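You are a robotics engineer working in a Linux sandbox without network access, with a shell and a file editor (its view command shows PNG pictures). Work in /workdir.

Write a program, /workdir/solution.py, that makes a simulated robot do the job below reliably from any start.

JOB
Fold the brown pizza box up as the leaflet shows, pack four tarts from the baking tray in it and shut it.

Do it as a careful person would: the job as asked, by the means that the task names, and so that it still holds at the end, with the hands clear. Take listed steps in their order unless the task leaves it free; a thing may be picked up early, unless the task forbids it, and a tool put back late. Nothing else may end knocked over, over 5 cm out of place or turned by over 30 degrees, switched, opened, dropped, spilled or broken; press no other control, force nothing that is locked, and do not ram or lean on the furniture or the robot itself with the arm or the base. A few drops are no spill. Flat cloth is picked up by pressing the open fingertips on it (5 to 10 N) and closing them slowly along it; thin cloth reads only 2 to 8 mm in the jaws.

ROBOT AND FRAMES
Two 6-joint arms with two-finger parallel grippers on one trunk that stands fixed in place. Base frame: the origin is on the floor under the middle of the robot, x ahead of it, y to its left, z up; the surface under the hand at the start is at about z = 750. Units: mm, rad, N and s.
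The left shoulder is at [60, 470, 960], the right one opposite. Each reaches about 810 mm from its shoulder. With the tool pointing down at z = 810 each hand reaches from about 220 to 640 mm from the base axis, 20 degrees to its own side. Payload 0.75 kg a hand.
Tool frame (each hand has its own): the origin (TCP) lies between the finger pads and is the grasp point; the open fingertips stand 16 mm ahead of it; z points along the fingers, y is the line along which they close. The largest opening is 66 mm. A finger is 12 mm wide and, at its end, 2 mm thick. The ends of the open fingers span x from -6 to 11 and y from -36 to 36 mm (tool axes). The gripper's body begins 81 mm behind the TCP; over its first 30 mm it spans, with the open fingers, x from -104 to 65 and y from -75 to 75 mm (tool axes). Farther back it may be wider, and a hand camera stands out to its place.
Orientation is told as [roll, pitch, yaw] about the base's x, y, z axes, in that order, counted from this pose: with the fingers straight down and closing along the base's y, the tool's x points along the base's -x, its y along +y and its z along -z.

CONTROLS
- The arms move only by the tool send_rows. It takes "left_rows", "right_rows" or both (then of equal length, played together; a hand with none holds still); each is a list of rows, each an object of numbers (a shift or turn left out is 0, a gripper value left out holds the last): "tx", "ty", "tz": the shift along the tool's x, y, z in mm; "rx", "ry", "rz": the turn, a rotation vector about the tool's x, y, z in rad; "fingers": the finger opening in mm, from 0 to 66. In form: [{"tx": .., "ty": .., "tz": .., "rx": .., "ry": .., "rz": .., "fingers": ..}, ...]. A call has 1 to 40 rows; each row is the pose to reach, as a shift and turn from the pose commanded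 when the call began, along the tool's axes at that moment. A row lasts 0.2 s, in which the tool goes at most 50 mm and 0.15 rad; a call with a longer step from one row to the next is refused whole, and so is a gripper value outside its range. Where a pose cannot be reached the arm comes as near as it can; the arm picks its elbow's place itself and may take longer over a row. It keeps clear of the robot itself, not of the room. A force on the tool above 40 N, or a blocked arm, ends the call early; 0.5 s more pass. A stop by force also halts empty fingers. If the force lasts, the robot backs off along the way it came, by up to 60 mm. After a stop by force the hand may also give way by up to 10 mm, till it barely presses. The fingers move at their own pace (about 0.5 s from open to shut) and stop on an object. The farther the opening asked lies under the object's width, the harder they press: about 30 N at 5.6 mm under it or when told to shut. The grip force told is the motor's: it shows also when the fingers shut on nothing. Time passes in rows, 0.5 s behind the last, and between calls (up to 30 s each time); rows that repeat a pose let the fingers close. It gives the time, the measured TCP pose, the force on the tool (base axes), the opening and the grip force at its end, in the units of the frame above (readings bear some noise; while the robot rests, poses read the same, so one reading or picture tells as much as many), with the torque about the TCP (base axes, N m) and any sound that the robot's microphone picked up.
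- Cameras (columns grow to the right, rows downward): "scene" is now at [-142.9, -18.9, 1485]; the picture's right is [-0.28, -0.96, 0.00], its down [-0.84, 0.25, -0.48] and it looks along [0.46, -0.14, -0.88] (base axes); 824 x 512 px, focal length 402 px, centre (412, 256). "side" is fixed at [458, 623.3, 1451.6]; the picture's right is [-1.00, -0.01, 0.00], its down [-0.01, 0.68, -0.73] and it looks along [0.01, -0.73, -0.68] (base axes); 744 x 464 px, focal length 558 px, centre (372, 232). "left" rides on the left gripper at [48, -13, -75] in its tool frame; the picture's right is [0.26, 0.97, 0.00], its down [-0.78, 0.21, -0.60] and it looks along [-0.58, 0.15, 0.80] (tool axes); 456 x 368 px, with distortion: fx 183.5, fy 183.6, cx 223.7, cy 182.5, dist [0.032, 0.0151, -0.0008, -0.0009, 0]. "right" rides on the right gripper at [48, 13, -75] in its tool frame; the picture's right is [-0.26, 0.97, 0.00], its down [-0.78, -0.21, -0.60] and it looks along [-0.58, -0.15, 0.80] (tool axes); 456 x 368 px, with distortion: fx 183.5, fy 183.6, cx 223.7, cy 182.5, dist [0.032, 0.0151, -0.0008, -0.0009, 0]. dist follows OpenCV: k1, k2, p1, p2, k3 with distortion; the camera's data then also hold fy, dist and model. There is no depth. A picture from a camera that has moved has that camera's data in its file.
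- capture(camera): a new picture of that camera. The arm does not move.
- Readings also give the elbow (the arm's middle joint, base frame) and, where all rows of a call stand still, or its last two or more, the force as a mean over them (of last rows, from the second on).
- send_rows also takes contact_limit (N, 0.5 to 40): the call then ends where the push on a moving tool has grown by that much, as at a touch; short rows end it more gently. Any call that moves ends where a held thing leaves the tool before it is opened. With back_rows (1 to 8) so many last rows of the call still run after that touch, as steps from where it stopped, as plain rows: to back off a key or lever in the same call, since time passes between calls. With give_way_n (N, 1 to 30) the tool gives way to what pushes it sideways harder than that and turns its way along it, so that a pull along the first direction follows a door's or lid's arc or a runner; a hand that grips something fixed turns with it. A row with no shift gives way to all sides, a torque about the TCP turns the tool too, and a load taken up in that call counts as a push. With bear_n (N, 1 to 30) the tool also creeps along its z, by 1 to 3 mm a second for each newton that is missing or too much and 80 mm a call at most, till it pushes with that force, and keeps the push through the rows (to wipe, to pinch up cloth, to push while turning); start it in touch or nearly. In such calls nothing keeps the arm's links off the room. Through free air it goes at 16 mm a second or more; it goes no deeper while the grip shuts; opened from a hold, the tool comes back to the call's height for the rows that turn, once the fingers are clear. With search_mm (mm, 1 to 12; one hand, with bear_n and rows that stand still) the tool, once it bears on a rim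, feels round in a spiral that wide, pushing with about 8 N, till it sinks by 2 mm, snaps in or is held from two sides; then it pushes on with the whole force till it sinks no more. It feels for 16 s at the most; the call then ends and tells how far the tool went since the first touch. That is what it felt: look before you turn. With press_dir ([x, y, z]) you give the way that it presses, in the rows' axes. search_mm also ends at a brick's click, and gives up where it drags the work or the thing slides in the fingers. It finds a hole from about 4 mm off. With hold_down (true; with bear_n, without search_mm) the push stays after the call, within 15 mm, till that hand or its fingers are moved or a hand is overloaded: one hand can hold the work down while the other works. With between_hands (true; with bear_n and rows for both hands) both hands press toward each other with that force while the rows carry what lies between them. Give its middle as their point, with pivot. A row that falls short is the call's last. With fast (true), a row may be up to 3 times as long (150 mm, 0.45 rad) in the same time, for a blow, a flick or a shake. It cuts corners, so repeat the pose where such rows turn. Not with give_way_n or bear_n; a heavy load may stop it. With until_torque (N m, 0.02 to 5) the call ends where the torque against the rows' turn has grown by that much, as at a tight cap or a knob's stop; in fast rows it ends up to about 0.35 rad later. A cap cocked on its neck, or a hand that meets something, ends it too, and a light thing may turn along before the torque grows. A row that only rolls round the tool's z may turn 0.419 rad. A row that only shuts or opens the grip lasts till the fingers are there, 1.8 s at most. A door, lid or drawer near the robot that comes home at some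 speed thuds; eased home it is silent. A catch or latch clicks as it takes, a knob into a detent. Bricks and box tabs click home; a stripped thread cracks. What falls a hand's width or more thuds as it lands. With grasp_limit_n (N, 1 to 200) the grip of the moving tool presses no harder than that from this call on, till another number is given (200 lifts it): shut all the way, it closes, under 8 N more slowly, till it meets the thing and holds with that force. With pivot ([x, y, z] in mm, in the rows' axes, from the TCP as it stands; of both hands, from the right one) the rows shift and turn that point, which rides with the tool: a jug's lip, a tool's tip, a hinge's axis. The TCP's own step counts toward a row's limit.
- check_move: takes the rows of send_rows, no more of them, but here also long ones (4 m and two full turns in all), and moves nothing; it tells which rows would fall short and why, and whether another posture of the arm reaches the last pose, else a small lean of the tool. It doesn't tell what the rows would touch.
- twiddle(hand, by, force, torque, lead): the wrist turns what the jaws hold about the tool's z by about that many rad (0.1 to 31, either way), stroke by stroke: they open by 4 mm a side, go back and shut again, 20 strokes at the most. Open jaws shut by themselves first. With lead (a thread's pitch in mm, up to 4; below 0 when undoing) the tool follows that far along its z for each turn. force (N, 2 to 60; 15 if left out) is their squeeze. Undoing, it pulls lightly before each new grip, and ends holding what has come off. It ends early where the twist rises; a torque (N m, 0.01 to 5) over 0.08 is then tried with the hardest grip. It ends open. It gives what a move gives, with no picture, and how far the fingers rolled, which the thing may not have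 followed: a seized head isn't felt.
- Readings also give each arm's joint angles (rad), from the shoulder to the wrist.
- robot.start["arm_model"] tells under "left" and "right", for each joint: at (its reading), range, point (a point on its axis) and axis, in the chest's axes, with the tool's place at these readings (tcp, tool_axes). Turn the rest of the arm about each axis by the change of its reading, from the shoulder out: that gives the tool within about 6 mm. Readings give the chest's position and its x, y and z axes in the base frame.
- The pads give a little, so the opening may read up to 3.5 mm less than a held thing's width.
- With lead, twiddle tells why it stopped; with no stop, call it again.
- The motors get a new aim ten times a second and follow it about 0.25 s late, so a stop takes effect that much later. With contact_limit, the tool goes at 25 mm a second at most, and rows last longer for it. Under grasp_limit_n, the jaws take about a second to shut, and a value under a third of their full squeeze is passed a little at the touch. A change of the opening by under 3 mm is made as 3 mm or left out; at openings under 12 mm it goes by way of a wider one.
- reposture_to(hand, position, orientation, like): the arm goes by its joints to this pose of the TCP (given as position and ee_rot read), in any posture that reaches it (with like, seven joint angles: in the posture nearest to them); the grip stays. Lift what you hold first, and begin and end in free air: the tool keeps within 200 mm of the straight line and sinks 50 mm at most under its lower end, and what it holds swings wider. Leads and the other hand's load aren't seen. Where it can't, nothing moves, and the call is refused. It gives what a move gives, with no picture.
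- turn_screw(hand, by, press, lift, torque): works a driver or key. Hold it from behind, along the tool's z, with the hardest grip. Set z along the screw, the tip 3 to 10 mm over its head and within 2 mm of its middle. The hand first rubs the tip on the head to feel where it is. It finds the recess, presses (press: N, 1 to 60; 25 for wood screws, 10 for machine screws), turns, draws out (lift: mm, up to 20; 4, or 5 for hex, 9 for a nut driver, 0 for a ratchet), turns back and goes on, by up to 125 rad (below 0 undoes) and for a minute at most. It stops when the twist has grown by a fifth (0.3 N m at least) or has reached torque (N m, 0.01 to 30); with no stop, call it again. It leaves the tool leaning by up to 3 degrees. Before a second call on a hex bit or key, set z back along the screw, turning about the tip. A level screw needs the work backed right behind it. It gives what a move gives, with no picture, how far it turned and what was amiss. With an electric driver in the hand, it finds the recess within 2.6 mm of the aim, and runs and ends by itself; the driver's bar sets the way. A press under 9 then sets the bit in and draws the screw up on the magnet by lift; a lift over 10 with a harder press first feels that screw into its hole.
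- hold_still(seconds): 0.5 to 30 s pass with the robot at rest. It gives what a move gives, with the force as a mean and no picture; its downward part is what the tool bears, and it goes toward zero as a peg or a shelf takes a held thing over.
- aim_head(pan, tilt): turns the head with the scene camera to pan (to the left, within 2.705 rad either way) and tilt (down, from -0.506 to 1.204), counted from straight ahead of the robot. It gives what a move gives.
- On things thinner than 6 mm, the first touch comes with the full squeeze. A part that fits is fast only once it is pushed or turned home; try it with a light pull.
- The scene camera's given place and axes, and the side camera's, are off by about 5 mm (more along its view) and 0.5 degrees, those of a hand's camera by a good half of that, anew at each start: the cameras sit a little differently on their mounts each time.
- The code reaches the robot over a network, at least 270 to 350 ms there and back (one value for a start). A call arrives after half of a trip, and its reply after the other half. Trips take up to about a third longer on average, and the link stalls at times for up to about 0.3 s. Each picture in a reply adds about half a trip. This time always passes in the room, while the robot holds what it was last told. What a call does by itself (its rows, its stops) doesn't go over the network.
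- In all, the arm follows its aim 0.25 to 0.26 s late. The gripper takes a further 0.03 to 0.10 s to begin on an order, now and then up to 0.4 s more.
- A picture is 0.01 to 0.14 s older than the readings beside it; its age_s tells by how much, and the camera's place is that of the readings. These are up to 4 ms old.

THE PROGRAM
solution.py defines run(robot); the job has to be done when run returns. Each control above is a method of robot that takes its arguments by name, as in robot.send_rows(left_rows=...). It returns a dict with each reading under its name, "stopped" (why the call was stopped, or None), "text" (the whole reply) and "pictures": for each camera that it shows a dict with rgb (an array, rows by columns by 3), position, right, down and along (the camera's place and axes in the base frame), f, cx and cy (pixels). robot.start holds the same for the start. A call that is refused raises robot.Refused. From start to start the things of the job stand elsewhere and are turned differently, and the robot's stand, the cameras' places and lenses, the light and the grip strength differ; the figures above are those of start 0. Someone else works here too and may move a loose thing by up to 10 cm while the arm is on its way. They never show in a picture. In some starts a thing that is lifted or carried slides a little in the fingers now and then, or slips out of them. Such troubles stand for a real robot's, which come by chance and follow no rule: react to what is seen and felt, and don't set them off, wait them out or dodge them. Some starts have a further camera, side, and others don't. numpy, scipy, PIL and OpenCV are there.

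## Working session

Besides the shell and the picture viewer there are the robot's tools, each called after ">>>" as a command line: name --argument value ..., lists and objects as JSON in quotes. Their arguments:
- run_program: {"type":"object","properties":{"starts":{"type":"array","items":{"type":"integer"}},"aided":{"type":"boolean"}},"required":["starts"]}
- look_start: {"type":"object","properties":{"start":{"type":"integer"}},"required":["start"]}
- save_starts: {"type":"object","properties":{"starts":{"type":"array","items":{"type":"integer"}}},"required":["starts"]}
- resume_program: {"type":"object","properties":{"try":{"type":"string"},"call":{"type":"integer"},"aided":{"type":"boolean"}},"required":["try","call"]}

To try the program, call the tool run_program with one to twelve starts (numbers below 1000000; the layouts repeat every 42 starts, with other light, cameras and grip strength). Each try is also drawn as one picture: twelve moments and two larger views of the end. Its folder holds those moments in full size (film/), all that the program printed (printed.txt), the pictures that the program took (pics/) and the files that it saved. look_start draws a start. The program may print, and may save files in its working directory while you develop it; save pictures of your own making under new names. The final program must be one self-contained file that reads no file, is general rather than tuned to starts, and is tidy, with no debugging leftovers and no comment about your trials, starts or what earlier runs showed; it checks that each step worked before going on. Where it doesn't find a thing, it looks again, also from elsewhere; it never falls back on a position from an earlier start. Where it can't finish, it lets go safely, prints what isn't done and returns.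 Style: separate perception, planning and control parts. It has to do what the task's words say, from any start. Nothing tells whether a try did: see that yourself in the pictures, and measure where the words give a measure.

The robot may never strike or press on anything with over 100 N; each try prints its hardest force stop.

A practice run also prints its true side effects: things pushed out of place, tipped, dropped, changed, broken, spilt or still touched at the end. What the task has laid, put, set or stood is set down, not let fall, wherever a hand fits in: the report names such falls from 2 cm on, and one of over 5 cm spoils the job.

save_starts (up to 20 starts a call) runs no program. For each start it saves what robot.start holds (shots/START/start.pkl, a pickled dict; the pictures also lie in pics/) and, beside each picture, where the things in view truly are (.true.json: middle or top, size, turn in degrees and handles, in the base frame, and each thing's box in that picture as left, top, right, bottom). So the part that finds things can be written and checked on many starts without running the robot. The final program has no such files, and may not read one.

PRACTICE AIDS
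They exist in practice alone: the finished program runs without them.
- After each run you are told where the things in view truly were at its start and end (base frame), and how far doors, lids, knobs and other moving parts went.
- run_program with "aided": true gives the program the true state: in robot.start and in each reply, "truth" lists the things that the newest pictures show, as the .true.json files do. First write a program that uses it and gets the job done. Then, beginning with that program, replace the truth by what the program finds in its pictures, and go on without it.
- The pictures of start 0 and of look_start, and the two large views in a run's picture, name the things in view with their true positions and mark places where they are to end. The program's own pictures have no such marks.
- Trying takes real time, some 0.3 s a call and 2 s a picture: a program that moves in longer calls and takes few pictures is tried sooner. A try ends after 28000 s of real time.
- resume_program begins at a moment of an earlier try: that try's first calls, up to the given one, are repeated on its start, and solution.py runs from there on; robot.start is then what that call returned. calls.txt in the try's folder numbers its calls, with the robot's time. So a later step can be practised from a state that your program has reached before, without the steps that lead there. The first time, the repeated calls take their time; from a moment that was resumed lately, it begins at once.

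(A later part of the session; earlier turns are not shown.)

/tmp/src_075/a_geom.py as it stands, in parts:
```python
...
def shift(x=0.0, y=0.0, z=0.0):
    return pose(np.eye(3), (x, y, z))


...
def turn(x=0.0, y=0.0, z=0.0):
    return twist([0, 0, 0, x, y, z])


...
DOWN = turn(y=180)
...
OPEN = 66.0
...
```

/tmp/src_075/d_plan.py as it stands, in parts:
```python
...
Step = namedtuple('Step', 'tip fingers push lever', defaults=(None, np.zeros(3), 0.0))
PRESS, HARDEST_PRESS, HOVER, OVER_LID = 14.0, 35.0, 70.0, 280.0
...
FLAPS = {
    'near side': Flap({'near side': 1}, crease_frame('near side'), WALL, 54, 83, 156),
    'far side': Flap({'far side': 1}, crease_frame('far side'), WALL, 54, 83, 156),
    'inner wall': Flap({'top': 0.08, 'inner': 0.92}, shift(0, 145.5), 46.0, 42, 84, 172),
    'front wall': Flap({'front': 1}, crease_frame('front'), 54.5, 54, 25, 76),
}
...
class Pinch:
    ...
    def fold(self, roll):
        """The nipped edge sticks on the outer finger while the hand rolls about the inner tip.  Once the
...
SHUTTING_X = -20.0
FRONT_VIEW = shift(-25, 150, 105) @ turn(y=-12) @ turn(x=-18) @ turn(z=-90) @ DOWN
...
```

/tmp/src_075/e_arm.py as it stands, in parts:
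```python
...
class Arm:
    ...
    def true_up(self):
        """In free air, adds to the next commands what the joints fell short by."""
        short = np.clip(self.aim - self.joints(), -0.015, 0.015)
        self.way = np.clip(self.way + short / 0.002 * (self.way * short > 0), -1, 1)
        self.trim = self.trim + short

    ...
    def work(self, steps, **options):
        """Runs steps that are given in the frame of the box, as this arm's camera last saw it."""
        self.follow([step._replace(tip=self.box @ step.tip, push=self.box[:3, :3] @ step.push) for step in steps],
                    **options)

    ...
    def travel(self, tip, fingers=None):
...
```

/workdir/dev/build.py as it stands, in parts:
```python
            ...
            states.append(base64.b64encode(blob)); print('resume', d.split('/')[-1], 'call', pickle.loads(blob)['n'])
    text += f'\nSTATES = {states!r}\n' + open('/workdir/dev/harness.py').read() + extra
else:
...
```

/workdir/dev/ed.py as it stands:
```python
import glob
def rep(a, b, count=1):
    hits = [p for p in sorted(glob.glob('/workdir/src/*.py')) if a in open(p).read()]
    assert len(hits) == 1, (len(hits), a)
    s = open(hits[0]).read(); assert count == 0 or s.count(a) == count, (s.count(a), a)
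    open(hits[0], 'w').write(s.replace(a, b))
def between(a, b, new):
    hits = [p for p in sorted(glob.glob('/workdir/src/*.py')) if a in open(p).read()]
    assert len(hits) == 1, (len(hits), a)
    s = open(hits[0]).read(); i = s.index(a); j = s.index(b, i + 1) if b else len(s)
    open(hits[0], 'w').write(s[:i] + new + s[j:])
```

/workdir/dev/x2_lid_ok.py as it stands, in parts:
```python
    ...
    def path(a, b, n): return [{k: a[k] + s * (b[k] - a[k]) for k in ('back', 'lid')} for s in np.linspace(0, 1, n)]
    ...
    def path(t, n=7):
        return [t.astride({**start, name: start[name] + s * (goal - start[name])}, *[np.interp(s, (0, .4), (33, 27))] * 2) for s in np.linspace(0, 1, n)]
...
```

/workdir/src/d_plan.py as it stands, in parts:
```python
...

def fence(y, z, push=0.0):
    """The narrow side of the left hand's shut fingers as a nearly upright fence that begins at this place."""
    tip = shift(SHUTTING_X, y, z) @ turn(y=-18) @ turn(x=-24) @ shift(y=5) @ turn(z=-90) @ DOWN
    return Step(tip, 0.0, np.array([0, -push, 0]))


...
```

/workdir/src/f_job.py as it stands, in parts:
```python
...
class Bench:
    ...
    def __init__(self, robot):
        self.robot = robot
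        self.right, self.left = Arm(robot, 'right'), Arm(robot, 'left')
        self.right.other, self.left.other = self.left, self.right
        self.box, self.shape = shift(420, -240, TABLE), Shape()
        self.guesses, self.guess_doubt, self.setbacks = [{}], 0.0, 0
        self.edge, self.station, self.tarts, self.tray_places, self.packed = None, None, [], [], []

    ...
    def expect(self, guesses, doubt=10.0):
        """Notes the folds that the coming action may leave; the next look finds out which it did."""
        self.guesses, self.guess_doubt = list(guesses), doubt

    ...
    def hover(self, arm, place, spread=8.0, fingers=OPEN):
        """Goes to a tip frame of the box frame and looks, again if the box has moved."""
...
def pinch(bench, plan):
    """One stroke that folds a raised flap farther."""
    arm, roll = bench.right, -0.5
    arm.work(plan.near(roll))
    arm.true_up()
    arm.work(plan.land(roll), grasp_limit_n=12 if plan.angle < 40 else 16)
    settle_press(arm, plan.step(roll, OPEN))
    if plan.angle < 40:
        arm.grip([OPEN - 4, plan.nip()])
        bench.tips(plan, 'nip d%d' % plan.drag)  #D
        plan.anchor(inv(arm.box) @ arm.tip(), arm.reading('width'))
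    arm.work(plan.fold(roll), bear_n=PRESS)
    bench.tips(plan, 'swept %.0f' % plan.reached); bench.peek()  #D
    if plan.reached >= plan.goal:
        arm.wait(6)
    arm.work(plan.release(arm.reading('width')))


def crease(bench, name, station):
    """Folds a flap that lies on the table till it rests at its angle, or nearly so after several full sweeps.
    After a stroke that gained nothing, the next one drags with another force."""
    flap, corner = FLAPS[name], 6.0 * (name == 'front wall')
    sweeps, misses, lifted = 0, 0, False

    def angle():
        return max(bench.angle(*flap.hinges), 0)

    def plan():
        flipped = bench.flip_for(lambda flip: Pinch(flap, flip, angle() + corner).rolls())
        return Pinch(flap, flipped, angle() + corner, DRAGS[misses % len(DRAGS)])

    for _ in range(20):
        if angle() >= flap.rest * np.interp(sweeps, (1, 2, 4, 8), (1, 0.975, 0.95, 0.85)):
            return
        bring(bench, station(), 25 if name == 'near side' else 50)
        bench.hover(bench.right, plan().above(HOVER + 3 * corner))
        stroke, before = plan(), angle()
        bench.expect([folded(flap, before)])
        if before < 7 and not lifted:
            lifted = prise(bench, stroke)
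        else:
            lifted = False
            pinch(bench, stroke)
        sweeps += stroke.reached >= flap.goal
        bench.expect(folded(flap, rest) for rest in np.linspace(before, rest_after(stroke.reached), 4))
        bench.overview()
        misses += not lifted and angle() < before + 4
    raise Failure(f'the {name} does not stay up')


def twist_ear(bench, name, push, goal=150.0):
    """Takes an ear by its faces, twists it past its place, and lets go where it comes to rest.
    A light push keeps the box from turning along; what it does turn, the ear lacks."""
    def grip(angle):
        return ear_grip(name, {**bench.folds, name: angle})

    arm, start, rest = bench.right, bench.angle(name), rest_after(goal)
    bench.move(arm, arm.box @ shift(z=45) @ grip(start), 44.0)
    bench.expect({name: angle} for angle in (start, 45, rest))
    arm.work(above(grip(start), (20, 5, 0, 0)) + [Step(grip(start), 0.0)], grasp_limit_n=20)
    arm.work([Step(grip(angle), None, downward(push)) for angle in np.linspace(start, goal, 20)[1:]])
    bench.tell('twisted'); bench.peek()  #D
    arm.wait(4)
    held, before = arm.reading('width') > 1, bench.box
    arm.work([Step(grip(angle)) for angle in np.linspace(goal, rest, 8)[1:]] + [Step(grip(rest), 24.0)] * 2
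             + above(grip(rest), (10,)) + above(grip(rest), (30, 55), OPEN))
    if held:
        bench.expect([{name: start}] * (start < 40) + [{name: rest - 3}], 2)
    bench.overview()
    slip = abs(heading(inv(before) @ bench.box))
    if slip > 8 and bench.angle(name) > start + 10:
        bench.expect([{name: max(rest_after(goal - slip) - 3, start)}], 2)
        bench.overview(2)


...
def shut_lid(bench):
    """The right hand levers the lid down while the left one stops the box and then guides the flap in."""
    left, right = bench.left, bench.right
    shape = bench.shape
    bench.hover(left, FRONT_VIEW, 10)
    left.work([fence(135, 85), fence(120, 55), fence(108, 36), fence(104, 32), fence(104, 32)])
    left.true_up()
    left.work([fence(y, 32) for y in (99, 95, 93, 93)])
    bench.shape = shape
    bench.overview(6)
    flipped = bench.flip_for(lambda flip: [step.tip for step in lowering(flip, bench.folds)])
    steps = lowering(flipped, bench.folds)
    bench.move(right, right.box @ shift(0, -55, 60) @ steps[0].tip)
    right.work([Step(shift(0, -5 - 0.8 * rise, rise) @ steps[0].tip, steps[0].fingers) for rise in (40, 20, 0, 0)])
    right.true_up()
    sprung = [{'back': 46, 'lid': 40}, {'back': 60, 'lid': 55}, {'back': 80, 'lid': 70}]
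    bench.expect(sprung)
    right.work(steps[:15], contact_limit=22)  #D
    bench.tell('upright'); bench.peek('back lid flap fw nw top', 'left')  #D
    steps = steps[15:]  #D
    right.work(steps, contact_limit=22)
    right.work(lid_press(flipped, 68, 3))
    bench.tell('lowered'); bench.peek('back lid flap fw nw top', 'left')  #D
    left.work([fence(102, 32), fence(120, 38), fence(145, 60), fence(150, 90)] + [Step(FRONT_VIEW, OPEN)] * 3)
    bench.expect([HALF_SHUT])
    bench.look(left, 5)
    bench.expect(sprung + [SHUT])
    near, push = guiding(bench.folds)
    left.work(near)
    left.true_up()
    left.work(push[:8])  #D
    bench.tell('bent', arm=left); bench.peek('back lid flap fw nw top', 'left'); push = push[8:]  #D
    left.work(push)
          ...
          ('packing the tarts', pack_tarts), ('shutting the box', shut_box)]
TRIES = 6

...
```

```bash
cd /workdir && cat > /tmp/e1.py <<'EOF'
import sys; sys.path.insert(0, '/workdir/dev')
from ed import *
rep('''def fence(y, z, push=0.0):''', '''def box_stop(y, z):
    """The left hand's shut fingertips before the front wall, with the hand leaning away from the lid."""
    return Step(shift(SHUTTING_X, y + 2, z) @ turn(x=-38) @ DOWN, 0.0)


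def fence(y, z, push=0.0):''')
rep('''    bench.hover(left, FRONT_VIEW, 10)
    left.work([fence(135, 85), fence(120, 55), fence(108, 36), fence(104, 32), fence(104, 32)])
    left.true_up()
    left.work([fence(y, 32) for y in (99, 95, 93, 93)])
''', '''    bench.hover(left, box_stop(150, 90).tip, 10, 0.0)
    left.work([box_stop(125, 60), box_stop(110, 38), box_stop(104, 32), box_stop(104, 32)])
    left.true_up()
    left.work([box_stop(y, 32) for y in (99, 95, 93, 93)])
''')
rep('''    left.work([fence(102, 32), fence(120, 38), fence(145, 60), fence(150, 90)] + [Step(FRONT_VIEW, OPEN)] * 3)
''', '''    left.work([box_stop(102, 32), box_stop(120, 38), box_stop(145, 60), box_stop(160, 100)])
    left.travel(left.box @ FRONT_VIEW, OPEN)
''')
rep('''        bench.expect([{name: start}] * (start < 40) + [{name: rest - 3}], 2)''',
    '''        bench.expect([{name: angle} for angle in ((start, rest - 3) if start < 40 else (rest - 3,))], 2)''')
rep('''    arm.work(plan.fold(roll), bear_n=PRESS)''', '''    arm.work(plan.fold(roll), bear_n=PRESS - 3 * (bench.setbacks % 2))''')
rep('''    sweeps, misses, lifted = 0, 0, False
''', '''    misses, lifted = 0, False
''')
rep('np.interp(sweeps, (1, 2, 4, 8)', 'np.interp(bench.sweeps[name], (1, 2, 4, 8)')
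rep('        sweeps += stroke.reached >= flap.goal', '        bench.sweeps[name] += stroke.reached >= flap.goal')
rep('''        self.guesses, self.guess_doubt, self.setbacks = [{}], 0.0, 0
''', '''        self.guesses, self.guess_doubt = [{}], 0.0
        self.setbacks, self.sweeps = 0, dict.fromkeys(FLAPS, 0)
''')
rep('TRIES = 6', 'TRIES = 8')
EOF
python3 /tmp/e1.py; cat dev/build.py; cat dev/harness.py 2>/dev/null | head -150; ls dev
```

```text
"""build.py: the final program.  build.py dev [extra.py] [RUN_startN:stage ...] [NAME=VALUE ...]: with the harness."""
import sys, glob, base64, pickle, py_compile, time, re
text = ''.join(open(p).read() for p in sorted(glob.glob('/workdir/src/*.py')))
if len(sys.argv) > 1:
    states, extra = [], ''
    for a in sys.argv[2:]:
        if a.endswith('.py'): extra += open(a).read()
        elif '=' in a: extra += a + '\n'
        else:
            run, name = a.split(':'); d = glob.glob(f'/workdir/runs/{run}')[0]; blob = open(f'{d}/state_{name}.pkl', 'rb').read()
            states.append(base64.b64encode(blob)); print('resume', d.split('/')[-1], 'call', pickle.loads(blob)['n'])
    text += f'\nSTATES = {states!r}\n' + open('/workdir/dev/harness.py').read() + extra
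else:
    text = ''.join(l for l in text.splitlines(True) if not l.rstrip().endswith('#D'))
open('/workdir/solution.py', 'w').write(text)
py_compile.compile('/workdir/solution.py', doraise=True); print(time.strftime('%H:%M'))
import pickle, base64, time, builtins, traceback
_out = open('out.txt', 'w') if not globals().get('DRY') else None
def print(*a):
    builtins.print(*a, file=_out, flush=True)
NAMES = {'right side': 'near side', 'left side': 'far side', 'right front ear': 'near front ear', 'left front ear': 'far front ear',
         'right back ear': 'near back ear', 'left back ear': 'far back ear', 'front wall': 'front', 'wall top': 'top', 'inner wall': 'inner',
         'back wall': 'back', 'lid': 'lid', 'lid flap': 'flap', 'right lid wing': 'near wing', 'left lid wing': 'far wing'}
def f1(v): return '[' + ' '.join('%.1f' % x for x in np.ravel(v)) + ']'
def f0(v): return '[' + ' '.join('%.0f' % x for x in np.ravel(v)) + ']'
def short(n): return ''.join(w[0] for w in n.split()) if ' ' in n else n
SC, LOOKS, SEEN = [], [], set()
class Spy:
    def __init__(s, robot, n):
        s.robot, s.n, s.start, s.truth, s.Refused, s.last = robot, n, robot.start, robot.start.get('truth', []), robot.Refused, robot.start; s.time = robot.start.get('time', 0)
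    def __getattr__(s, name):
        f = getattr(s.robot, name)
        def call(**k):
            r = f(**k); s.n += 1
            if r.get('truth') and r.get('pictures'): s.truth = r['truth']
            s.last = r; s.time = r.get('time', s.time)
            for line in r['text'].split('\n'):
                if ('heard' in line or 'short' in line) and name != 'capture': print('   TEXT', s.n, line[:200])
            return r
        return call
    def true_folds(s):
        return {NAMES.get(t['name'][16:], t['name']): t['now'] for t in s.truth if 'now' in t}
    def true_box(s):
        b = [t for t in s.truth if t['name'] == 'brown pizza box']
        return shift(b[0]['centre'][0], b[0]['centre'][1], 750) @ turn(z=b[0]['yaw'] - 180) if b else None
    def true_tarts(s): return [np.array(t['centre']) for t in s.truth if t['name'] == 'tart']
def xyh(b): return f0([*b[:2, 3], heading(b)]) if b is not None else ''
class Dev(Bench):
    def look(s, arm, spread=8.0):
        before = dict(box=s.box, shape=dict(s.shape.__dict__), cal=pickle.dumps(arm.calibration.__dict__ | {'chain': None}), guesses=s.guesses, spread=spread, joints=arm.joints(), arm=arm.name, width=arm.reading('width'))
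        folds = dict(s.folds)
        try:
            fit = Bench.look(s, arm, spread)
        finally:
            LOOKS.append(dict(before, n=s.robot.n, pic=s.robot.last['pictures'].get(arm.name), truth=s.robot.true_folds(), tbox=s.robot.true_box(), after=(s.box, dict(s.folds)), mount=arm.calibration.mount))
        tf = s.robot.true_folds()
        names = [n for n in PANELS if abs(s.folds.get(n, 0) - tf.get(n, s.folds.get(n, 0))) > 7 or abs(s.folds.get(n, 0) - folds.get(n, 0)) > 3]
        print(s.robot.n, 'look%s %d/%d s%.0f' % (arm.name[0].upper(), fit.matched, fit.missed, fit.surprise), xyh(s.box), 'z%.0f' % (s.box[2, 3] - 750), 'T' + xyh(s.robot.true_box()),
              ' '.join('%s=%.0f(%s)' % (short(n), s.folds.get(n, 0), '%.0f' % tf[n] if n in tf else '?') for n in names))
        return fit
    def peek(s, tag='', cam='right'):
        if not PEEK: return
        s.robot.capture(camera=cam)
        print(s.robot.n, 'peek', xyh(s.robot.true_box()), ' '.join('%s=%.0f' % (short(n), v) for n, v in sorted(s.robot.true_folds().items()) if abs(v - s.folds.get(n, 0)) > 7 or short(n) in tag.split()))
    def tell(s, tag, box=None, arm=None):
        if box is not None: return print(s.robot.n, tag, xyh(box), 'T' + xyh(s.robot.true_box()))
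        arm = arm or s.right; frame = s.box if arm.box is None else arm.box
        T = inv(frame) @ arm.tip(); A = inv(frame) @ arm.tip(arm.aim)
        print(s.robot.n, tag, 'tip', f0(T[:3, 3]), 'err', f0((T - A)[:3, 3]), 'F', f0(frame[:3, :3].T @ arm.reading('force')), 'w%.0f g%.0f' % (arm.reading('width'), arm.reading('grasp_force')))
    def tips(s, p, tag):
        R = s.right; C = R.box @ p.crease; T = inv(C) @ R.tip(); w = R.reading('width')
        a, b = apply(T, [(0, -p.sign * w / 2, 0), (0, p.sign * w / 2, 0)])
        print(s.robot.n, tag, 'in', f0(a[1:]), '/%.0f' % p.inset, 'out', f0(b[1:]), 'w%.0f g%.0f' % (w, R.reading('grasp_force')), 'F', f0(C[:3, :3].T @ R.reading('force')))
    def tell_tart(s, arm, near, tart):
        T = s.robot.true_tarts()
        print(s.robot.n, 'tart', arm.name, f0(near[:2]), None if tart is None else f1(tart[:2]), 'T' + f0(min(T, key=lambda t: np.linalg.norm(t - near))) if T else '', SC[-6:]); SC.clear()
    def tell_packed(s):
        b = s.robot.true_box()
        print(s.robot.n, 'packed', *[f0(t[:2]) for t in s.packed], SC[-6:], 'T', *[f0(apply(inv(b), t)) for t in s.robot.true_tarts() if b is not None]); SC.clear()
    def tell_trouble(s, e):
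        print(s.robot.n, 'TROUBLE', str(e)[:150], ' < '.join('%s:%d' % (f.name, f.lineno) for f in traceback.extract_tb(e.__traceback__)[::-1] if f.name not in ('carry_out', 'repeat', '<lambda>', 'send', 'follow', 'work')))
        s.peek('', 'scene'); s.troubles = getattr(s, 'troubles', 0) + 1
        if s.troubles >= MAX_TROUBLES: raise KeyboardInterrupt
    def save(s, name):
        arms = {a.name: {k: v for k, v in a.__dict__.items() if k not in ('robot', 'chain', 'calibration', 'reply', 'other')} | {'reply': {k: v for k, v in a.reply.items() if k not in ('pictures', 'truth', 'arm_model', 'text')}, 'chain': a.chain.__dict__,
                'calibration': {k: v for k, v in a.calibration.__dict__.items() if k != 'chain'}} for a in (s.right, s.left)}
        pickle.dump(dict(n=s.robot.n, time=s.robot.time, eyes={k: p['position'] for k, p in s.robot.last.get('pictures', {}).items()}, arms=arms, job={k: v for k, v in s.__dict__.items() if k not in ('robot', 'right', 'left', 'shape', 'troubles')}, shape=s.shape.__dict__), open(f'state_{name}.pkl', 'wb'))
PEEK, MAX_TROUBLES, LAST = True, 4, 99
def exp(bench):
    for number in range(getattr(bench, 'stage', 0), min(len(STAGES), LAST + 1)):
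        bench.stage = number; bench.save(number); name, stage = STAGES[number]
        print('== stage', number, name, 'call', bench.robot.n, 't%.0f' % bench.robot.time)
        if carry_out(bench, stage):
            builtins.print('FAILED', name); print('FAILED', name); return
    bench.stage = number + 1; bench.save(number + 1); print('== DONE call', bench.robot.n, 't%.0f' % bench.robot.time); bench.peek('back lid flap', 'scene')
def run(robot):
    if STATES:
        sts = [pickle.loads(base64.b64decode(b)) for b in STATES]
        st = min(sts, key=lambda st: match_state(st, robot.start))
        spy = Spy(robot, st['n']); job = Dev.__new__(Dev); job.__dict__.update(st['job']); job.robot = spy; job.shape = Shape(**st['shape'])
        for name, d in st['arms'].items():
            a = Arm.__new__(Arm); a.__dict__.update(d); a.robot = spy
            a.chain = Chain.__new__(Chain); a.chain.__dict__.update(d['chain'])
            a.calibration = Calibration.__new__(Calibration); a.calibration.__dict__.update(d['calibration'], chain=a.chain)
            setattr(job, name, a)
        job.right.other, job.left.other = job.left, job.right
    else:
        job = Dev(Spy(robot, 0))
    t = time.time()
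    try:
        exp(job)
    except KeyboardInterrupt:
        print('GAVE UP')
    except Failure as e:
        print('FAILURE', e, ' < '.join('%s:%d' % (f.name, f.lineno) for f in traceback.extract_tb(e.__traceback__)[::-1]))
    except Exception as e:
        print(traceback.format_exc()); builtins.print('CRASH', e)
    finally:
        job.save('end'); pickle.dump(dict(looks=LOOKS), open('log.pkl', 'wb')); print('real %.0f s' % (time.time() - t))
def match_state(st, start):
    if 'time' in start: return abs(st['time'] - start['time'])
    return min(np.linalg.norm(np.subtract(p['position'], st['eyes'].get(k, (9999, 0, 0)))) for k, p in start['pictures'].items())
armmodel.py
build.py
dry.py
dry_old.py
e1.py
e2.py
e3.py
e4.py
e5.py
e6.py
e7.py
e8.py
e9.py
ed.py
harness.py
harness_old.py
kin.py
lib.py
log.sh
mk.sh
model0.py
mont.py
mv.py
o.sh
off.py
pk.py
st.py
strokes.py
summ.py
sweeps.py
t.py
t1.py
t10.py
t11.py
t12.py
t13.py
t14.py
t15.py
t16.py
t17.py
t2.py
t20.py
t21.py
t22.py
t3.py
t4.py
t5.py
t6.py
t7.py
t8.py
t9.py
tr.sh
util.py
vis.py
x1.py
x2.py
x2_lid_ok.py
x3.py
x4.py
x5.py
x6.py
```

```bash
cd /workdir && python3 dev/build.py dev && python3 dev/dry.py 3 | tail -4; python3 dev/build.py dev 075_start4:8 075_start8:8 075_start1:8 075_start2:8 075_start17:8 075_start14:8 MAX_TROUBLES=2
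```

```text
06:12
3 sim time 1178
resume 075_start4 call 736
resume 075_start8 call 656
resume 075_start1 call 609
resume 075_start2 call 623
resume 075_start17 call 670
resume 075_start14 call 676
06:13
```

>>> resume_program --try "075_start4" --call 736 --aided true

```text
start 4: the program ran to its end; ended at 1735 s after 38 calls; force stops 0; side effects: none; picture: runs/076_start4/film.png
truly, at the start (base frame, mm): brown pizza box middle [426.0, -236.0, 751.0], turned 158.0 degrees; tart middle [412.0, 24.0, 764.0], turned -124.0 degrees; brown pizza box inside top [426.0, -237.0, 753.0], turned 158.0 degrees; tart middle [410.0, 143.0, 764.0], turned -174.0 degrees; tart middle [471.0, 85.0, 764.0], turned 136.0 degrees; tart middle [352.0, 83.0, 764.0], turned -74.0 degrees; brown pizza box right side middle [323.0, -195.0, 751.0], turned to 0.0 degrees (shut 90.0, open 0.0); baking tray middle [411.0, 84.0, 754.0], turned 136.0 degrees; brown pizza box right front ear middle [367.0, -86.0, 751.0], turned to -0.0 degrees (shut 90.0, open 0.0); brown pizza box right back ear middle [281.0, -302.0, 751.0], turned to 0.0 degrees (shut 90.0, open 0.0); brown pizza box front wall middle [469.0, -128.0, 751.0], turned to -0.0 degrees (shut 90.0, open 0.0); brown pizza box back wall middle [384.0, -343.0, 751.0], turned to -0.0 degrees (shut 90.0, open 0.0); brown pizza box wall top middle [479.0, -103.0, 751.0], turned to -0.0 degrees (shut 90.0, open 0.0); brown pizza box left side middle [529.0, -276.0, 751.0], turned to 0.0 degrees (shut 90.0, open 0.0); brown pizza box inner wall middle [489.0, -78.0, 751.0], turned to 0.0 degrees (shut 90.0, open 0.0); brown pizza box left front ear middle [572.0, -167.0, 751.0], turned to -0.0 degrees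 (shut 90.0, open 0.0)
truly, at the end (base frame, mm): brown pizza box middle [371.0, -208.0, 751.0], turned 179.0 degrees; tart middle [341.0, -231.0, 763.0], turned -146.0 degrees; brown pizza box inside top [371.0, -210.0, 753.0], turned 179.0 degrees; tart middle [398.0, -236.0, 763.0], turned -4.0 degrees; tart middle [407.0, -170.0, 763.0], turned 106.0 degrees; tart middle [346.0, -168.0, 763.0], turned 156.0 degrees; red towel middle [416.0, 390.0, 771.0], its own corners [[446.0, 441.0, 751.0], [460.0, 327.0, 751.0], [414.0, 352.0, 787.0], [389.0, 496.0, 751.0]], 27% lying open; brown pizza box right back ear middle [310.0, -295.0, 776.0], turned to 89.4 degrees (shut 90.0, open 0.0); brown pizza box back wall middle [369.0, -301.0, 776.0], turned to 87.4 degrees (shut 90.0, open 0.0); brown pizza box left back ear middle [429.0, -298.0, 776.0], turned to 89.4 degrees (shut 90.0, open 0.0); baking tray middle [411.0, 84.0, 754.0], turned 136.0 degrees
truly, parts that move: brown pizza box right side turns from 90 (shut) to 0 (open) degrees: 0 at the start, 0 to 145.9 on the way, 89.5 at the end; brown pizza box right front ear turns from 90 (shut) to 0 (open) degrees: -0 at the start, -27.3 to 147.9 on the way, 89.6 at the end; brown pizza box right back ear turns from 90 (shut) to 0 (open) degrees: 0 at the start, -27.3 to 139.1 on the way, 89.4 at the end; brown pizza box front wall turns from 90 (shut) to 0 (open) degrees: -0 at the start, -0.3 to 90.6 on the way, 89.5 at the end; brown pizza box back wall turns from 90 (shut) to 0 (open) degrees: -0 at the start, -2.2 to 90.8 on the way, 87.4 at the end; brown pizza box wall top turns from 90 (shut) to 0 (open) degrees: -0 at the start, -0.5 to 95 on the way, 78.8 at the end; brown pizza box left side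 turns from 90 (shut) to 0 (open) degrees: 0 at the start, 0 to 138.2 on the way, 89.4 at the end; brown pizza box inner wall turns from 90 (shut) to 0 (open) degrees: 0 at the start, 0 to 149.8 on the way, 100.4 at the end
```

>>> resume_program --try "075_start8" --call 656 --aided true

```text
start 8: the program ran to its end; ended at 1576 s after 38 calls; force stops 0; side effects: none; picture: runs/077_start8/film.png
truly, at the start (base frame, mm): brown pizza box middle [371.0, -208.0, 751.0], turned 170.0 degrees; tart middle [466.0, 173.0, 764.0], turned -102.0 degrees; brown pizza box inside top [371.0, -210.0, 753.0], turned 170.0 degrees; tart middle [419.0, 282.0, 764.0], turned -152.0 degrees; tart middle [497.0, 251.0, 764.0], turned 158.0 degrees; tart middle [388.0, 204.0, 764.0], turned -52.0 degrees; brown pizza box front wall middle [392.0, -94.0, 751.0], turned to -0.0 degrees (shut 90.0, open 0.0); brown pizza box right front ear middle [283.0, -73.0, 751.0], turned to -0.0 degrees (shut 90.0, open 0.0); brown pizza box right side middle [262.0, -188.0, 751.0], turned to 0.0 degrees (shut 90.0, open 0.0); brown pizza box wall top middle [397.0, -67.0, 751.0], turned to -0.0 degrees (shut 90.0, open 0.0); brown pizza box inner wall middle [401.0, -41.0, 751.0], turned to 0.0 degrees (shut 90.0, open 0.0); brown pizza box left front ear middle [501.0, -112.0, 751.0], turned to -0.0 degrees (shut 90.0, open 0.0); brown pizza box left side middle [480.0, -228.0, 751.0], turned to 0.0 degrees (shut 90.0, open 0.0); brown pizza box back wall middle [350.0, -322.0, 751.0], turned to -0.0 degrees (shut 90.0, open 0.0); brown pizza box right back ear middle [242.0, -302.0, 751.0], turned to 0.0 degrees (shut 90.0, open 0.0); baking tray middle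 [442.0, 228.0, 754.0], turned 158.0 degrees
truly, at the end (base frame, mm): brown pizza box middle [375.0, -201.0, 751.0], turned -179.0 degrees; tart middle [347.0, -225.0, 763.0], turned -77.0 degrees; brown pizza box inside top [375.0, -203.0, 753.0], turned -179.0 degrees; tart middle [403.0, -224.0, 763.0], turned -34.0 degrees; tart middle [408.0, -160.0, 763.0], turned 171.0 degrees; tart middle [346.0, -162.0, 763.0], turned 122.0 degrees; red towel middle [366.0, 490.0, 771.0], its own corners [[396.0, 541.0, 751.0], [410.0, 427.0, 751.0], [364.0, 452.0, 787.0], [339.0, 596.0, 751.0]], 27% lying open; baking tray middle [442.0, 228.0, 754.0], turned 158.0 degrees; brown pizza box right back ear middle [317.0, -291.0, 776.0], turned to 89.4 degrees (shut 90.0, open 0.0); brown pizza box back wall middle [377.0, -294.0, 776.0], turned to 87.4 degrees (shut 90.0, open 0.0); brown pizza box left back ear middle [437.0, -288.0, 776.0], turned to 89.4 degrees (shut 90.0, open 0.0); square bowl middle [747.0, 458.0, 922.0], turned -85.0 degrees
truly, parts that move: brown pizza box front wall turns from 90 (shut) to 0 (open) degrees: -0 at the start, -0.2 to 91.3 on the way, 89.4 at the end; brown pizza box right front ear turns from 90 (shut) to 0 (open) degrees: -0 at the start, -12.3 to 145 on the way, 89.6 at the end; brown pizza box right side turns from 90 (shut) to 0 (open) degrees: 0 at the start, 0 to 140.4 on the way, 89.5 at the end; brown pizza box wall top turns from 90 (shut) to 0 (open) degrees: -0 at the start, -0 to 95.1 on the way, 87 at the end; brown pizza box inner wall turns from 90 (shut) to 0 (open) degrees: 0 at the start, -0.1 to 155 on the way, 92.6 at the end; brown pizza box left front ear turns from 90 (shut) to 0 (open) degrees: -0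 at the start, -3.6 to 147.6 on the way, 89.6 at the end; brown pizza box left side turns from 90 (shut) to 0 (open) degrees: 0 at the start, 0 to 136.2 on the way, 89.4 at the end; brown pizza box back wall turns from 90 (shut) to 0 (open) degrees: -0 at the start, -2.2 to 90.5 on the way, 87.4 at the end
```

```bash
cd /workdir; ls -t runs | head -3; for r in $(ls -t runs | head -2); do echo $r; cut -c1-170 runs/$r/out.txt | head -40; done
```

```text
077_start8
076_start4
075_start4
077_start8
== stage 8 shutting the box call 656 t1498
658 lookL 89/1 s1 [367 -198 0] z-1 T[377 -197 0] top=80(88)
663 lookR 144/11 s1 [370 -200 1] z-1 T[377 -197 0] top=80(88)
667 upright tip [-21 -83 51] err [-1 3 1] F [0 -2 3] w30 g0
668 peek [377 -197 0] back=90 lid=51 nw=88 top=88
670 lowered tip [-23 -65 50] err [-3 0 -1] F [-2 0 -1] w66 g0
671 peek [376 -197 0] back=90 flap=55 lid=70 top=88
674 lookL 205/9 s1 [367 -199 0] z0 T[376 -197 0] top=80(88) back=92(90) lid=67(69)
676 bent tip [-19 78 67] err [0 -2 1] F [-2 6 -0] w0 g16
677 peek [377 -197 0] back=88 flap=106 lid=71 nw=88 top=88
678 guided tip [-19 78 59] err [0 -2 3] F [0 1 2] w0 g16
679 peek [377 -197 0] back=88 flap=105 lid=74 top=88
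680 tucked tip [-23 -68 41] err [-3 -3 -3] F [-1 -2 2] w66 g0
681 peek [375 -203 1] back=87 flap=90 lid=89 top=88
682 harder tip [-23 -68 41] err [-3 -3 -3] F [-0 -2 3] w66 g0
683 peek [375 -203 1] back=87 flap=90 lid=89 top=88
684 left tip [-23 -68 41] err [-3 -3 -3] F [-0 -2 3] w66 g0
685 peek [375 -203 1] back=87 flap=90 lid=89 nw=88 top=88
686 home tip [-23 -66 39] err [-3 -1 -1] F [-1 -0 3] w66 g0
689 lookL 177/18 s2 [362 -198 1] z-1 T[375 -201 1] back=97(87) lid=93(94) flap=87(86)
== DONE call 693 t1575
694 peek [375 -201 1] back=87
real 57 s
076_start4
== stage 8 shutting the box call 736 t1656
738 lookL 88/28 s1 [370 -209 -2] z-0 T[372 -204 -2] 
743 lookR 136/8 s1 [368 -203 -1] z0 T[372 -204 -2] 
747 upright tip [-23 -83 50] err [-3 2 0] F [-1 -1 2] w29 g0
748 peek [372 -203 -2] back=89 lid=53 nbe=90 nw=88 top=79
750 lowered tip [-25 -65 49] err [-5 1 -2] F [-0 -2 -1] w66 g0
751 peek [372 -203 -2] back=90 flap=55 lid=69 nbe=90 top=79
754 lookL 211/1 s2 [372 -207 -2] z1 T[372 -203 -2] back=91(90) lid=68(68) nbe=81(90)
756 bent tip [-19 79 71] err [-0 -1 1] F [-2 6 0] w3 g0
757 peek [374 -202 -2] back=86 flap=102 lid=72 nbe=89 nw=88 top=79
758 guided tip [-19 78 59] err [0 -2 3] F [-0 1 1] w0 g24
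759 peek [374 -202 -2] back=85 flap=102 lid=76 nbe=89 nw=88 top=79
760 tucked tip [-24 -69 42] err [-4 -4 -2] F [-2 -3 3] w66 g0
761 peek [372 -208 -1] back=87 flap=90 lid=86 nbe=89 nw=88 top=79
762 harder tip [-24 -68 42] err [-4 -3 -2] F [-1 -2 3] w66 g0
763 peek [372 -208 -1] back=87 flap=90 lid=87 nbe=89 nw=88 top=79
764 left tip [-24 -68 42] err [-4 -3 -2] F [-1 -2 3] w66 g0
765 peek [372 -208 -1] back=87 flap=90 lid=87 nbe=89 nw=88 top=79
766 home tip [-24 -67 38] err [-4 -1 -2] F [-0 -1 5] w66 g0
769 lookL 145/39 s4 [366 -207 -2] z-1 T[371 -208 -1] back=97(87) lid=94(94) flap=92(86) nbe=81(89)
== DONE call 773 t1735
774 peek [371 -208 -1] back=87 nbe=89
real 43 s
```

```bash
cd /workdir && python3 dev/build.py dev MAX_TROUBLES=10 && rm -rf /tmp/src_078 && cp -r src /tmp/src_078
```

```text
06:46
```

>>> run_program --starts '[42,44,45,47,48,49,51,52,53,54,55,57]' --aided true

```text
start 42: the program ran to its end; ended at 1593 s after 689 calls; force stops 1, the hardest at 40 N; side effects: none; picture: runs/078_start42/film.png
truly, at the start (base frame, mm): brown pizza box middle [438.0, -149.0, 751.0], turned 156.0 degrees; tart middle [501.0, 224.0, 764.0], turned 87.0 degrees; brown pizza box inside top [438.0, -150.0, 753.0], turned 156.0 degrees; tart middle [564.0, 124.0, 764.0], turned 37.0 degrees; tart middle [583.0, 206.0, 764.0], turned 137.0 degrees; tart middle [482.0, 143.0, 764.0], turned -13.0 degrees; brown pizza box right side middle [337.0, -104.0, 751.0], turned to 0.0 degrees (shut 90.0, open 0.0); brown pizza box right front ear middle [385.0, 3.0, 751.0], turned to -0.0 degrees (shut 90.0, open 0.0); brown pizza box right back ear middle [291.0, -209.0, 751.0], turned to 0.0 degrees (shut 90.0, open 0.0); brown pizza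 box front wall middle [486.0, -43.0, 751.0], turned to -0.0 degrees (shut 90.0, open 0.0); brown pizza box back wall middle [391.0, -255.0, 751.0], turned to -0.0 degrees (shut 90.0, open 0.0); brown pizza box wall top middle [497.0, -18.0, 751.0], turned to -0.0 degrees (shut 90.0, open 0.0); brown pizza box inner wall middle [508.0, 7.0, 751.0], turned to 0.0 degrees (shut 90.0, open 0.0); brown pizza box left side middle [540.0, -194.0, 751.0], turned to 0.0 degrees (shut 90.0, open 0.0); brown pizza box right lid wing middle [253.0, -317.0, 751.0], turned to 0.0 degrees (shut 90.0, open 0.0); brown pizza box left front ear middle [587.0, -87.0, 751.0], turned to -0.0 degrees (shut 90.0, open 0.0)
truly, at the end (base frame, mm): brown pizza box middle [365.0, -206.0, 751.0], turned 177.0 degrees; tart middle [335.0, -229.0, 763.0], turned -43.0 degrees; brown pizza box inside top [365.0, -207.0, 753.0], turned 177.0 degrees; tart middle [392.0, -230.0, 763.0], turned 94.0 degrees; tart middle [395.0, -173.0, 763.0], turned 49.0 degrees; tart middle [336.0, -168.0, 763.0], turned 96.0 degrees; red towel middle [416.0, 440.0, 771.0], its own corners [[446.0, 491.0, 751.0], [460.0, 377.0, 751.0], [414.0, 402.0, 787.0], [389.0, 546.0, 751.0]], 27% lying open; brown pizza box right back ear middle [301.0, -292.0, 776.0], turned to 89.4 degrees (shut 90.0, open 0.0); brown pizza box back wall middle [361.0, -298.0, 776.0], turned to 87.5 degrees (shut 90.0, open 0.0); baking tray middle [532.0, 174.0, 754.0], turned -13.0 degrees; brown pizza box left back ear middle [421.0, -297.0, 776.0], turned to 89.5 degrees (shut 90.0, open 0.0); brown pizza box lid middle [365.0, -213.0, 796.0], turned to 94.7 degrees (shut 90.0, open 0.0)
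truly, parts that move: brown pizza box right side turns from 90 (shut) to 0 (open) degrees: 0 at the start, 0 to 143.8 on the way, 89.8 at the end; brown pizza box right front ear turns from 90 (shut) to 0 (open) degrees: -0 at the start, -21.4 to 140.7 on the way, 89.6 at the end; brown pizza box right back ear turns from 90 (shut) to 0 (open) degrees: 0 at the start, -21.4 to 147.1 on the way, 89.4 at the end; brown pizza box front wall turns from 90 (shut) to 0 (open) degrees: -0 at the start, -0.2 to 90.6 on the way, 89.5 at the end; brown pizza box back wall turns from 90 (shut) to 0 (open) degrees: -0 at the start, -4 to 90.5 on the way, 87.5 at the end; brown pizza box wall top turns from 90 (shut) to 0 (open) degrees: -0 at the start, -0 to 95.1 on the way, 83 at the end; brown pizza box inner wall turns from 90 (shut) to 0 (open) degrees: 0 at the start, 0 to 155.3 on the way, 96.6 at the end; brown pizza box left side turns from 90 (shut) to 0 (open) degrees: 0 at the start, 0 to 137.9 on the way, 89.6 at the end

start 44: the program ran to its end; ended at 1644 s after 718 calls; force stops 0; side effects: none; picture: runs/078_start44/film.png
truly, at the start (base frame, mm): brown pizza box middle [375.0, -146.0, 751.0], turned 164.0 degrees; tart middle [459.0, 284.0, 764.0], turned 160.0 degrees; brown pizza box inside top [374.0, -148.0, 753.0], turned 164.0 degrees; tart middle [390.0, 187.0, 764.0], turned 10.0 degrees; tart middle [376.0, 270.0, 764.0], turned 110.0 degrees; tart middle [473.0, 201.0, 764.0], turned 60.0 degrees; brown pizza box right side middle [268.0, -115.0, 751.0], turned to 0.0 degrees (shut 90.0, open 0.0); brown pizza box front wall middle [407.0, -35.0, 751.0], turned to -0.0 degrees (shut 90.0, open 0.0); brown pizza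 box right front ear middle [301.0, -2.0, 751.0], turned to -0.0 degrees (shut 90.0, open 0.0); brown pizza box wall top middle [415.0, -9.0, 751.0], turned to -0.0 degrees (shut 90.0, open 0.0); baking tray middle [424.0, 236.0, 754.0], turned 10.0 degrees; brown pizza box inner wall middle [422.0, 17.0, 751.0], turned to 0.0 degrees (shut 90.0, open 0.0); brown pizza box back wall middle [342.0, -257.0, 751.0], turned to -0.0 degrees (shut 90.0, open 0.0); brown pizza box right back ear middle [236.0, -226.0, 751.0], turned to 0.0 degrees (shut 90.0, open 0.0); brown pizza box left side middle [481.0, -177.0, 751.0], turned to 0.0 degrees (shut 90.0, open 0.0); brown pizza box left front ear middle [514.0, -64.0, 751.0], turned to -0.0 degrees (shut 90.0, open 0.0)
truly, at the end (base frame, mm): brown pizza box middle [378.0, -195.0, 751.0], turned 179.0 degrees; tart middle [347.0, -216.0, 763.0], turned -15.0 degrees; brown pizza box inside top [378.0, -196.0, 753.0], turned 179.0 degrees; tart middle [401.0, -221.0, 763.0], turned 120.0 degrees; tart middle [408.0, -158.0, 763.0], turned 77.0 degrees; tart middle [347.0, -154.0, 763.0], turned 119.0 degrees; red towel middle [366.0, 490.0, 771.0], its own corners [[396.0, 541.0, 751.0], [410.0, 427.0, 751.0], [364.0, 452.0, 787.0], [339.0, 596.0, 751.0]], 27% lying open; baking tray middle [424.0, 236.0, 754.0], turned 10.0 degrees; brown pizza box right back ear middle [317.0, -282.0, 775.0], turned to 89.4 degrees (shut 90.0, open 0.0); brown pizza box back wall middle [377.0, -288.0, 776.0], turned to 87.1 degrees (shut 90.0, open 0.0); brown pizza box left back ear middle [437.0, -284.0, 776.0], turned to 89.4 degrees (shut 90.0, open 0.0)
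truly, parts that move: brown pizza box right side turns from 90 (shut) to 0 (open) degrees: 0 at the start, 0 to 144 on the way, 90.2 at the end; brown pizza box front wall turns from 90 (shut) to 0 (open) degrees: -0 at the start, -0.2 to 90.7 on the way, 89.4 at the end; brown pizza box right front ear turns from 90 (shut) to 0 (open) degrees: -0 at the start, -22 to 151 on the way, 89.6 at the end; brown pizza box wall top turns from 90 (shut) to 0 (open) degrees: -0 at the start, -0.1 to 95 on the way, 87.7 at the end; brown pizza box inner wall turns from 90 (shut) to 0 (open) degrees: 0 at the start, -0.1 to 155 on the way, 91.5 at the end; brown pizza box back wall turns from 90 (shut) to 0 (open) degrees: -0 at the start, -1.9 to 90.5 on the way, 87.1 at the end; brown pizza box right back ear turns from 90 (shut) to 0 (open) degrees: 0 at the start, -22 to 143.1 on the way, 89.4 at the end; brown pizza box left side turns from 90 (shut) to 0 (open) degrees: 0 at the start, 0 to 138.8 on the way, 89.1 at the end

start 45: the program ran to its end; ended at 1719 s after 785 calls; force stops 2, the hardest at 41 N; side effects: none; picture: runs/078_start45/film.png
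truly, at the start (base frame, mm): brown pizza box middle [511.0, -267.0, 751.0], turned 166.0 degrees; tart middle [624.0, 110.0, 764.0], turned -25.0 degrees; brown pizza box inside top [510.0, -269.0, 753.0], turned 166.0 degrees; tart middle [555.0, 158.0, 764.0], turned -125.0 degrees; tart middle [506.0, 90.0, 764.0], turned -75.0 degrees; tart middle [575.0, 41.0, 764.0], turned 25.0 degrees; brown pizza box right side middle [404.0, -240.0, 751.0], turned to 0.0 degrees (shut 90.0, open 0.0); brown pizza box right front ear middle [433.0, -126.0, 751.0], turned to -0.0 degrees (shut 90.0, open 0.0); brown pizza box right back ear middle [375.0, -352.0, 751.0], turned to 0.0 degrees (shut 90.0, open 0.0); brown pizza box front wall middle [540.0, -155.0, 751.0], turned to -0.0 degrees (shut 90.0, open 0.0); brown pizza box wall top middle [546.0, -129.0, 751.0], turned to -0.0 degrees (shut 90.0, open 0.0); brown pizza box inner wall middle [553.0, -103.0, 751.0], turned to 0.0 degrees (shut 90.0, open 0.0); baking tray middle [565.0, 100.0, 754.0], turned -125.0 degrees; brown pizza box back wall middle [482.0, -380.0, 751.0], turned to -0.0 degrees (shut 90.0, open 0.0); brown pizza box left side middle [618.0, -295.0, 751.0], turned to 0.0 degrees (shut 90.0, open 0.0); brown pizza box left front ear middle [647.0, -181.0, 751.0], turned to -0.0 degrees (shut 90.0, open 0.0)
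truly, at the end (base frame, mm): brown pizza box middle [362.0, -193.0, 751.0], turned -180.0 degrees; tart middle [332.0, -215.0, 763.0], turned -100.0 degrees; brown pizza box inside top [362.0, -195.0, 753.0], turned -180.0 degrees; tart middle [388.0, -217.0, 763.0], turned 87.0 degrees; tart middle [393.0, -155.0, 763.0], turned -159.0 degrees; tart middle [331.0, -153.0, 763.0], turned -58.0 degrees; red towel middle [416.0, 440.0, 771.0], its own corners [[446.0, 491.0, 751.0], [460.0, 377.0, 751.0], [414.0, 402.0, 787.0], [389.0, 546.0, 751.0]], 27% lying open; brown pizza box right back ear middle [302.0, -282.0, 776.0], turned to 89.4 degrees (shut 90.0, open 0.0); brown pizza box back wall middle [362.0, -286.0, 776.0], turned to 87.7 degrees (shut 90.0, open 0.0); brown pizza box left back ear middle [422.0, -281.0, 776.0], turned to 89.4 degrees (shut 90.0, open 0.0)
truly, parts that move: brown pizza box right side turns from 90 (shut) to 0 (open) degrees: 0 at the start, 0 to 144.7 on the way, 89.5 at the end; brown pizza box right front ear turns from 90 (shut) to 0 (open) degrees: -0 at the start, -23.9 to 148.5 on the way, 89.6 at the end; brown pizza box right back ear turns from 90 (shut) to 0 (open) degrees: 0 at the start, -23.8 to 140.1 on the way, 89.4 at the end; brown pizza box front wall turns from 90 (shut) to 0 (open) degrees: -0 at the start, -0.2 to 90.6 on the way, 89.5 at the end; brown pizza box wall top turns from 90 (shut) to 0 (open) degrees: -0 at the start, -0 to 95.1 on the way, 80.6 at the end; brown pizza box inner wall turns from 90 (shut) to 0 (open) degrees: 0 at the start, 0 to 148 on the way, 98.8 at the end; brown pizza box back wall turns from 90 (shut) to 0 (open) degrees: -0 at the start, -2.7 to 91 on the way, 87.7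 at the end; brown pizza box left side turns from 90 (shut) to 0 (open) degrees: 0 at the start, 0 to 136.4 on the way, 89.5 at the end

start 47: the program ran to its end; ended at 1553 s after 668 calls; force stops 0; side effects: none; picture: runs/078_start47/film.png
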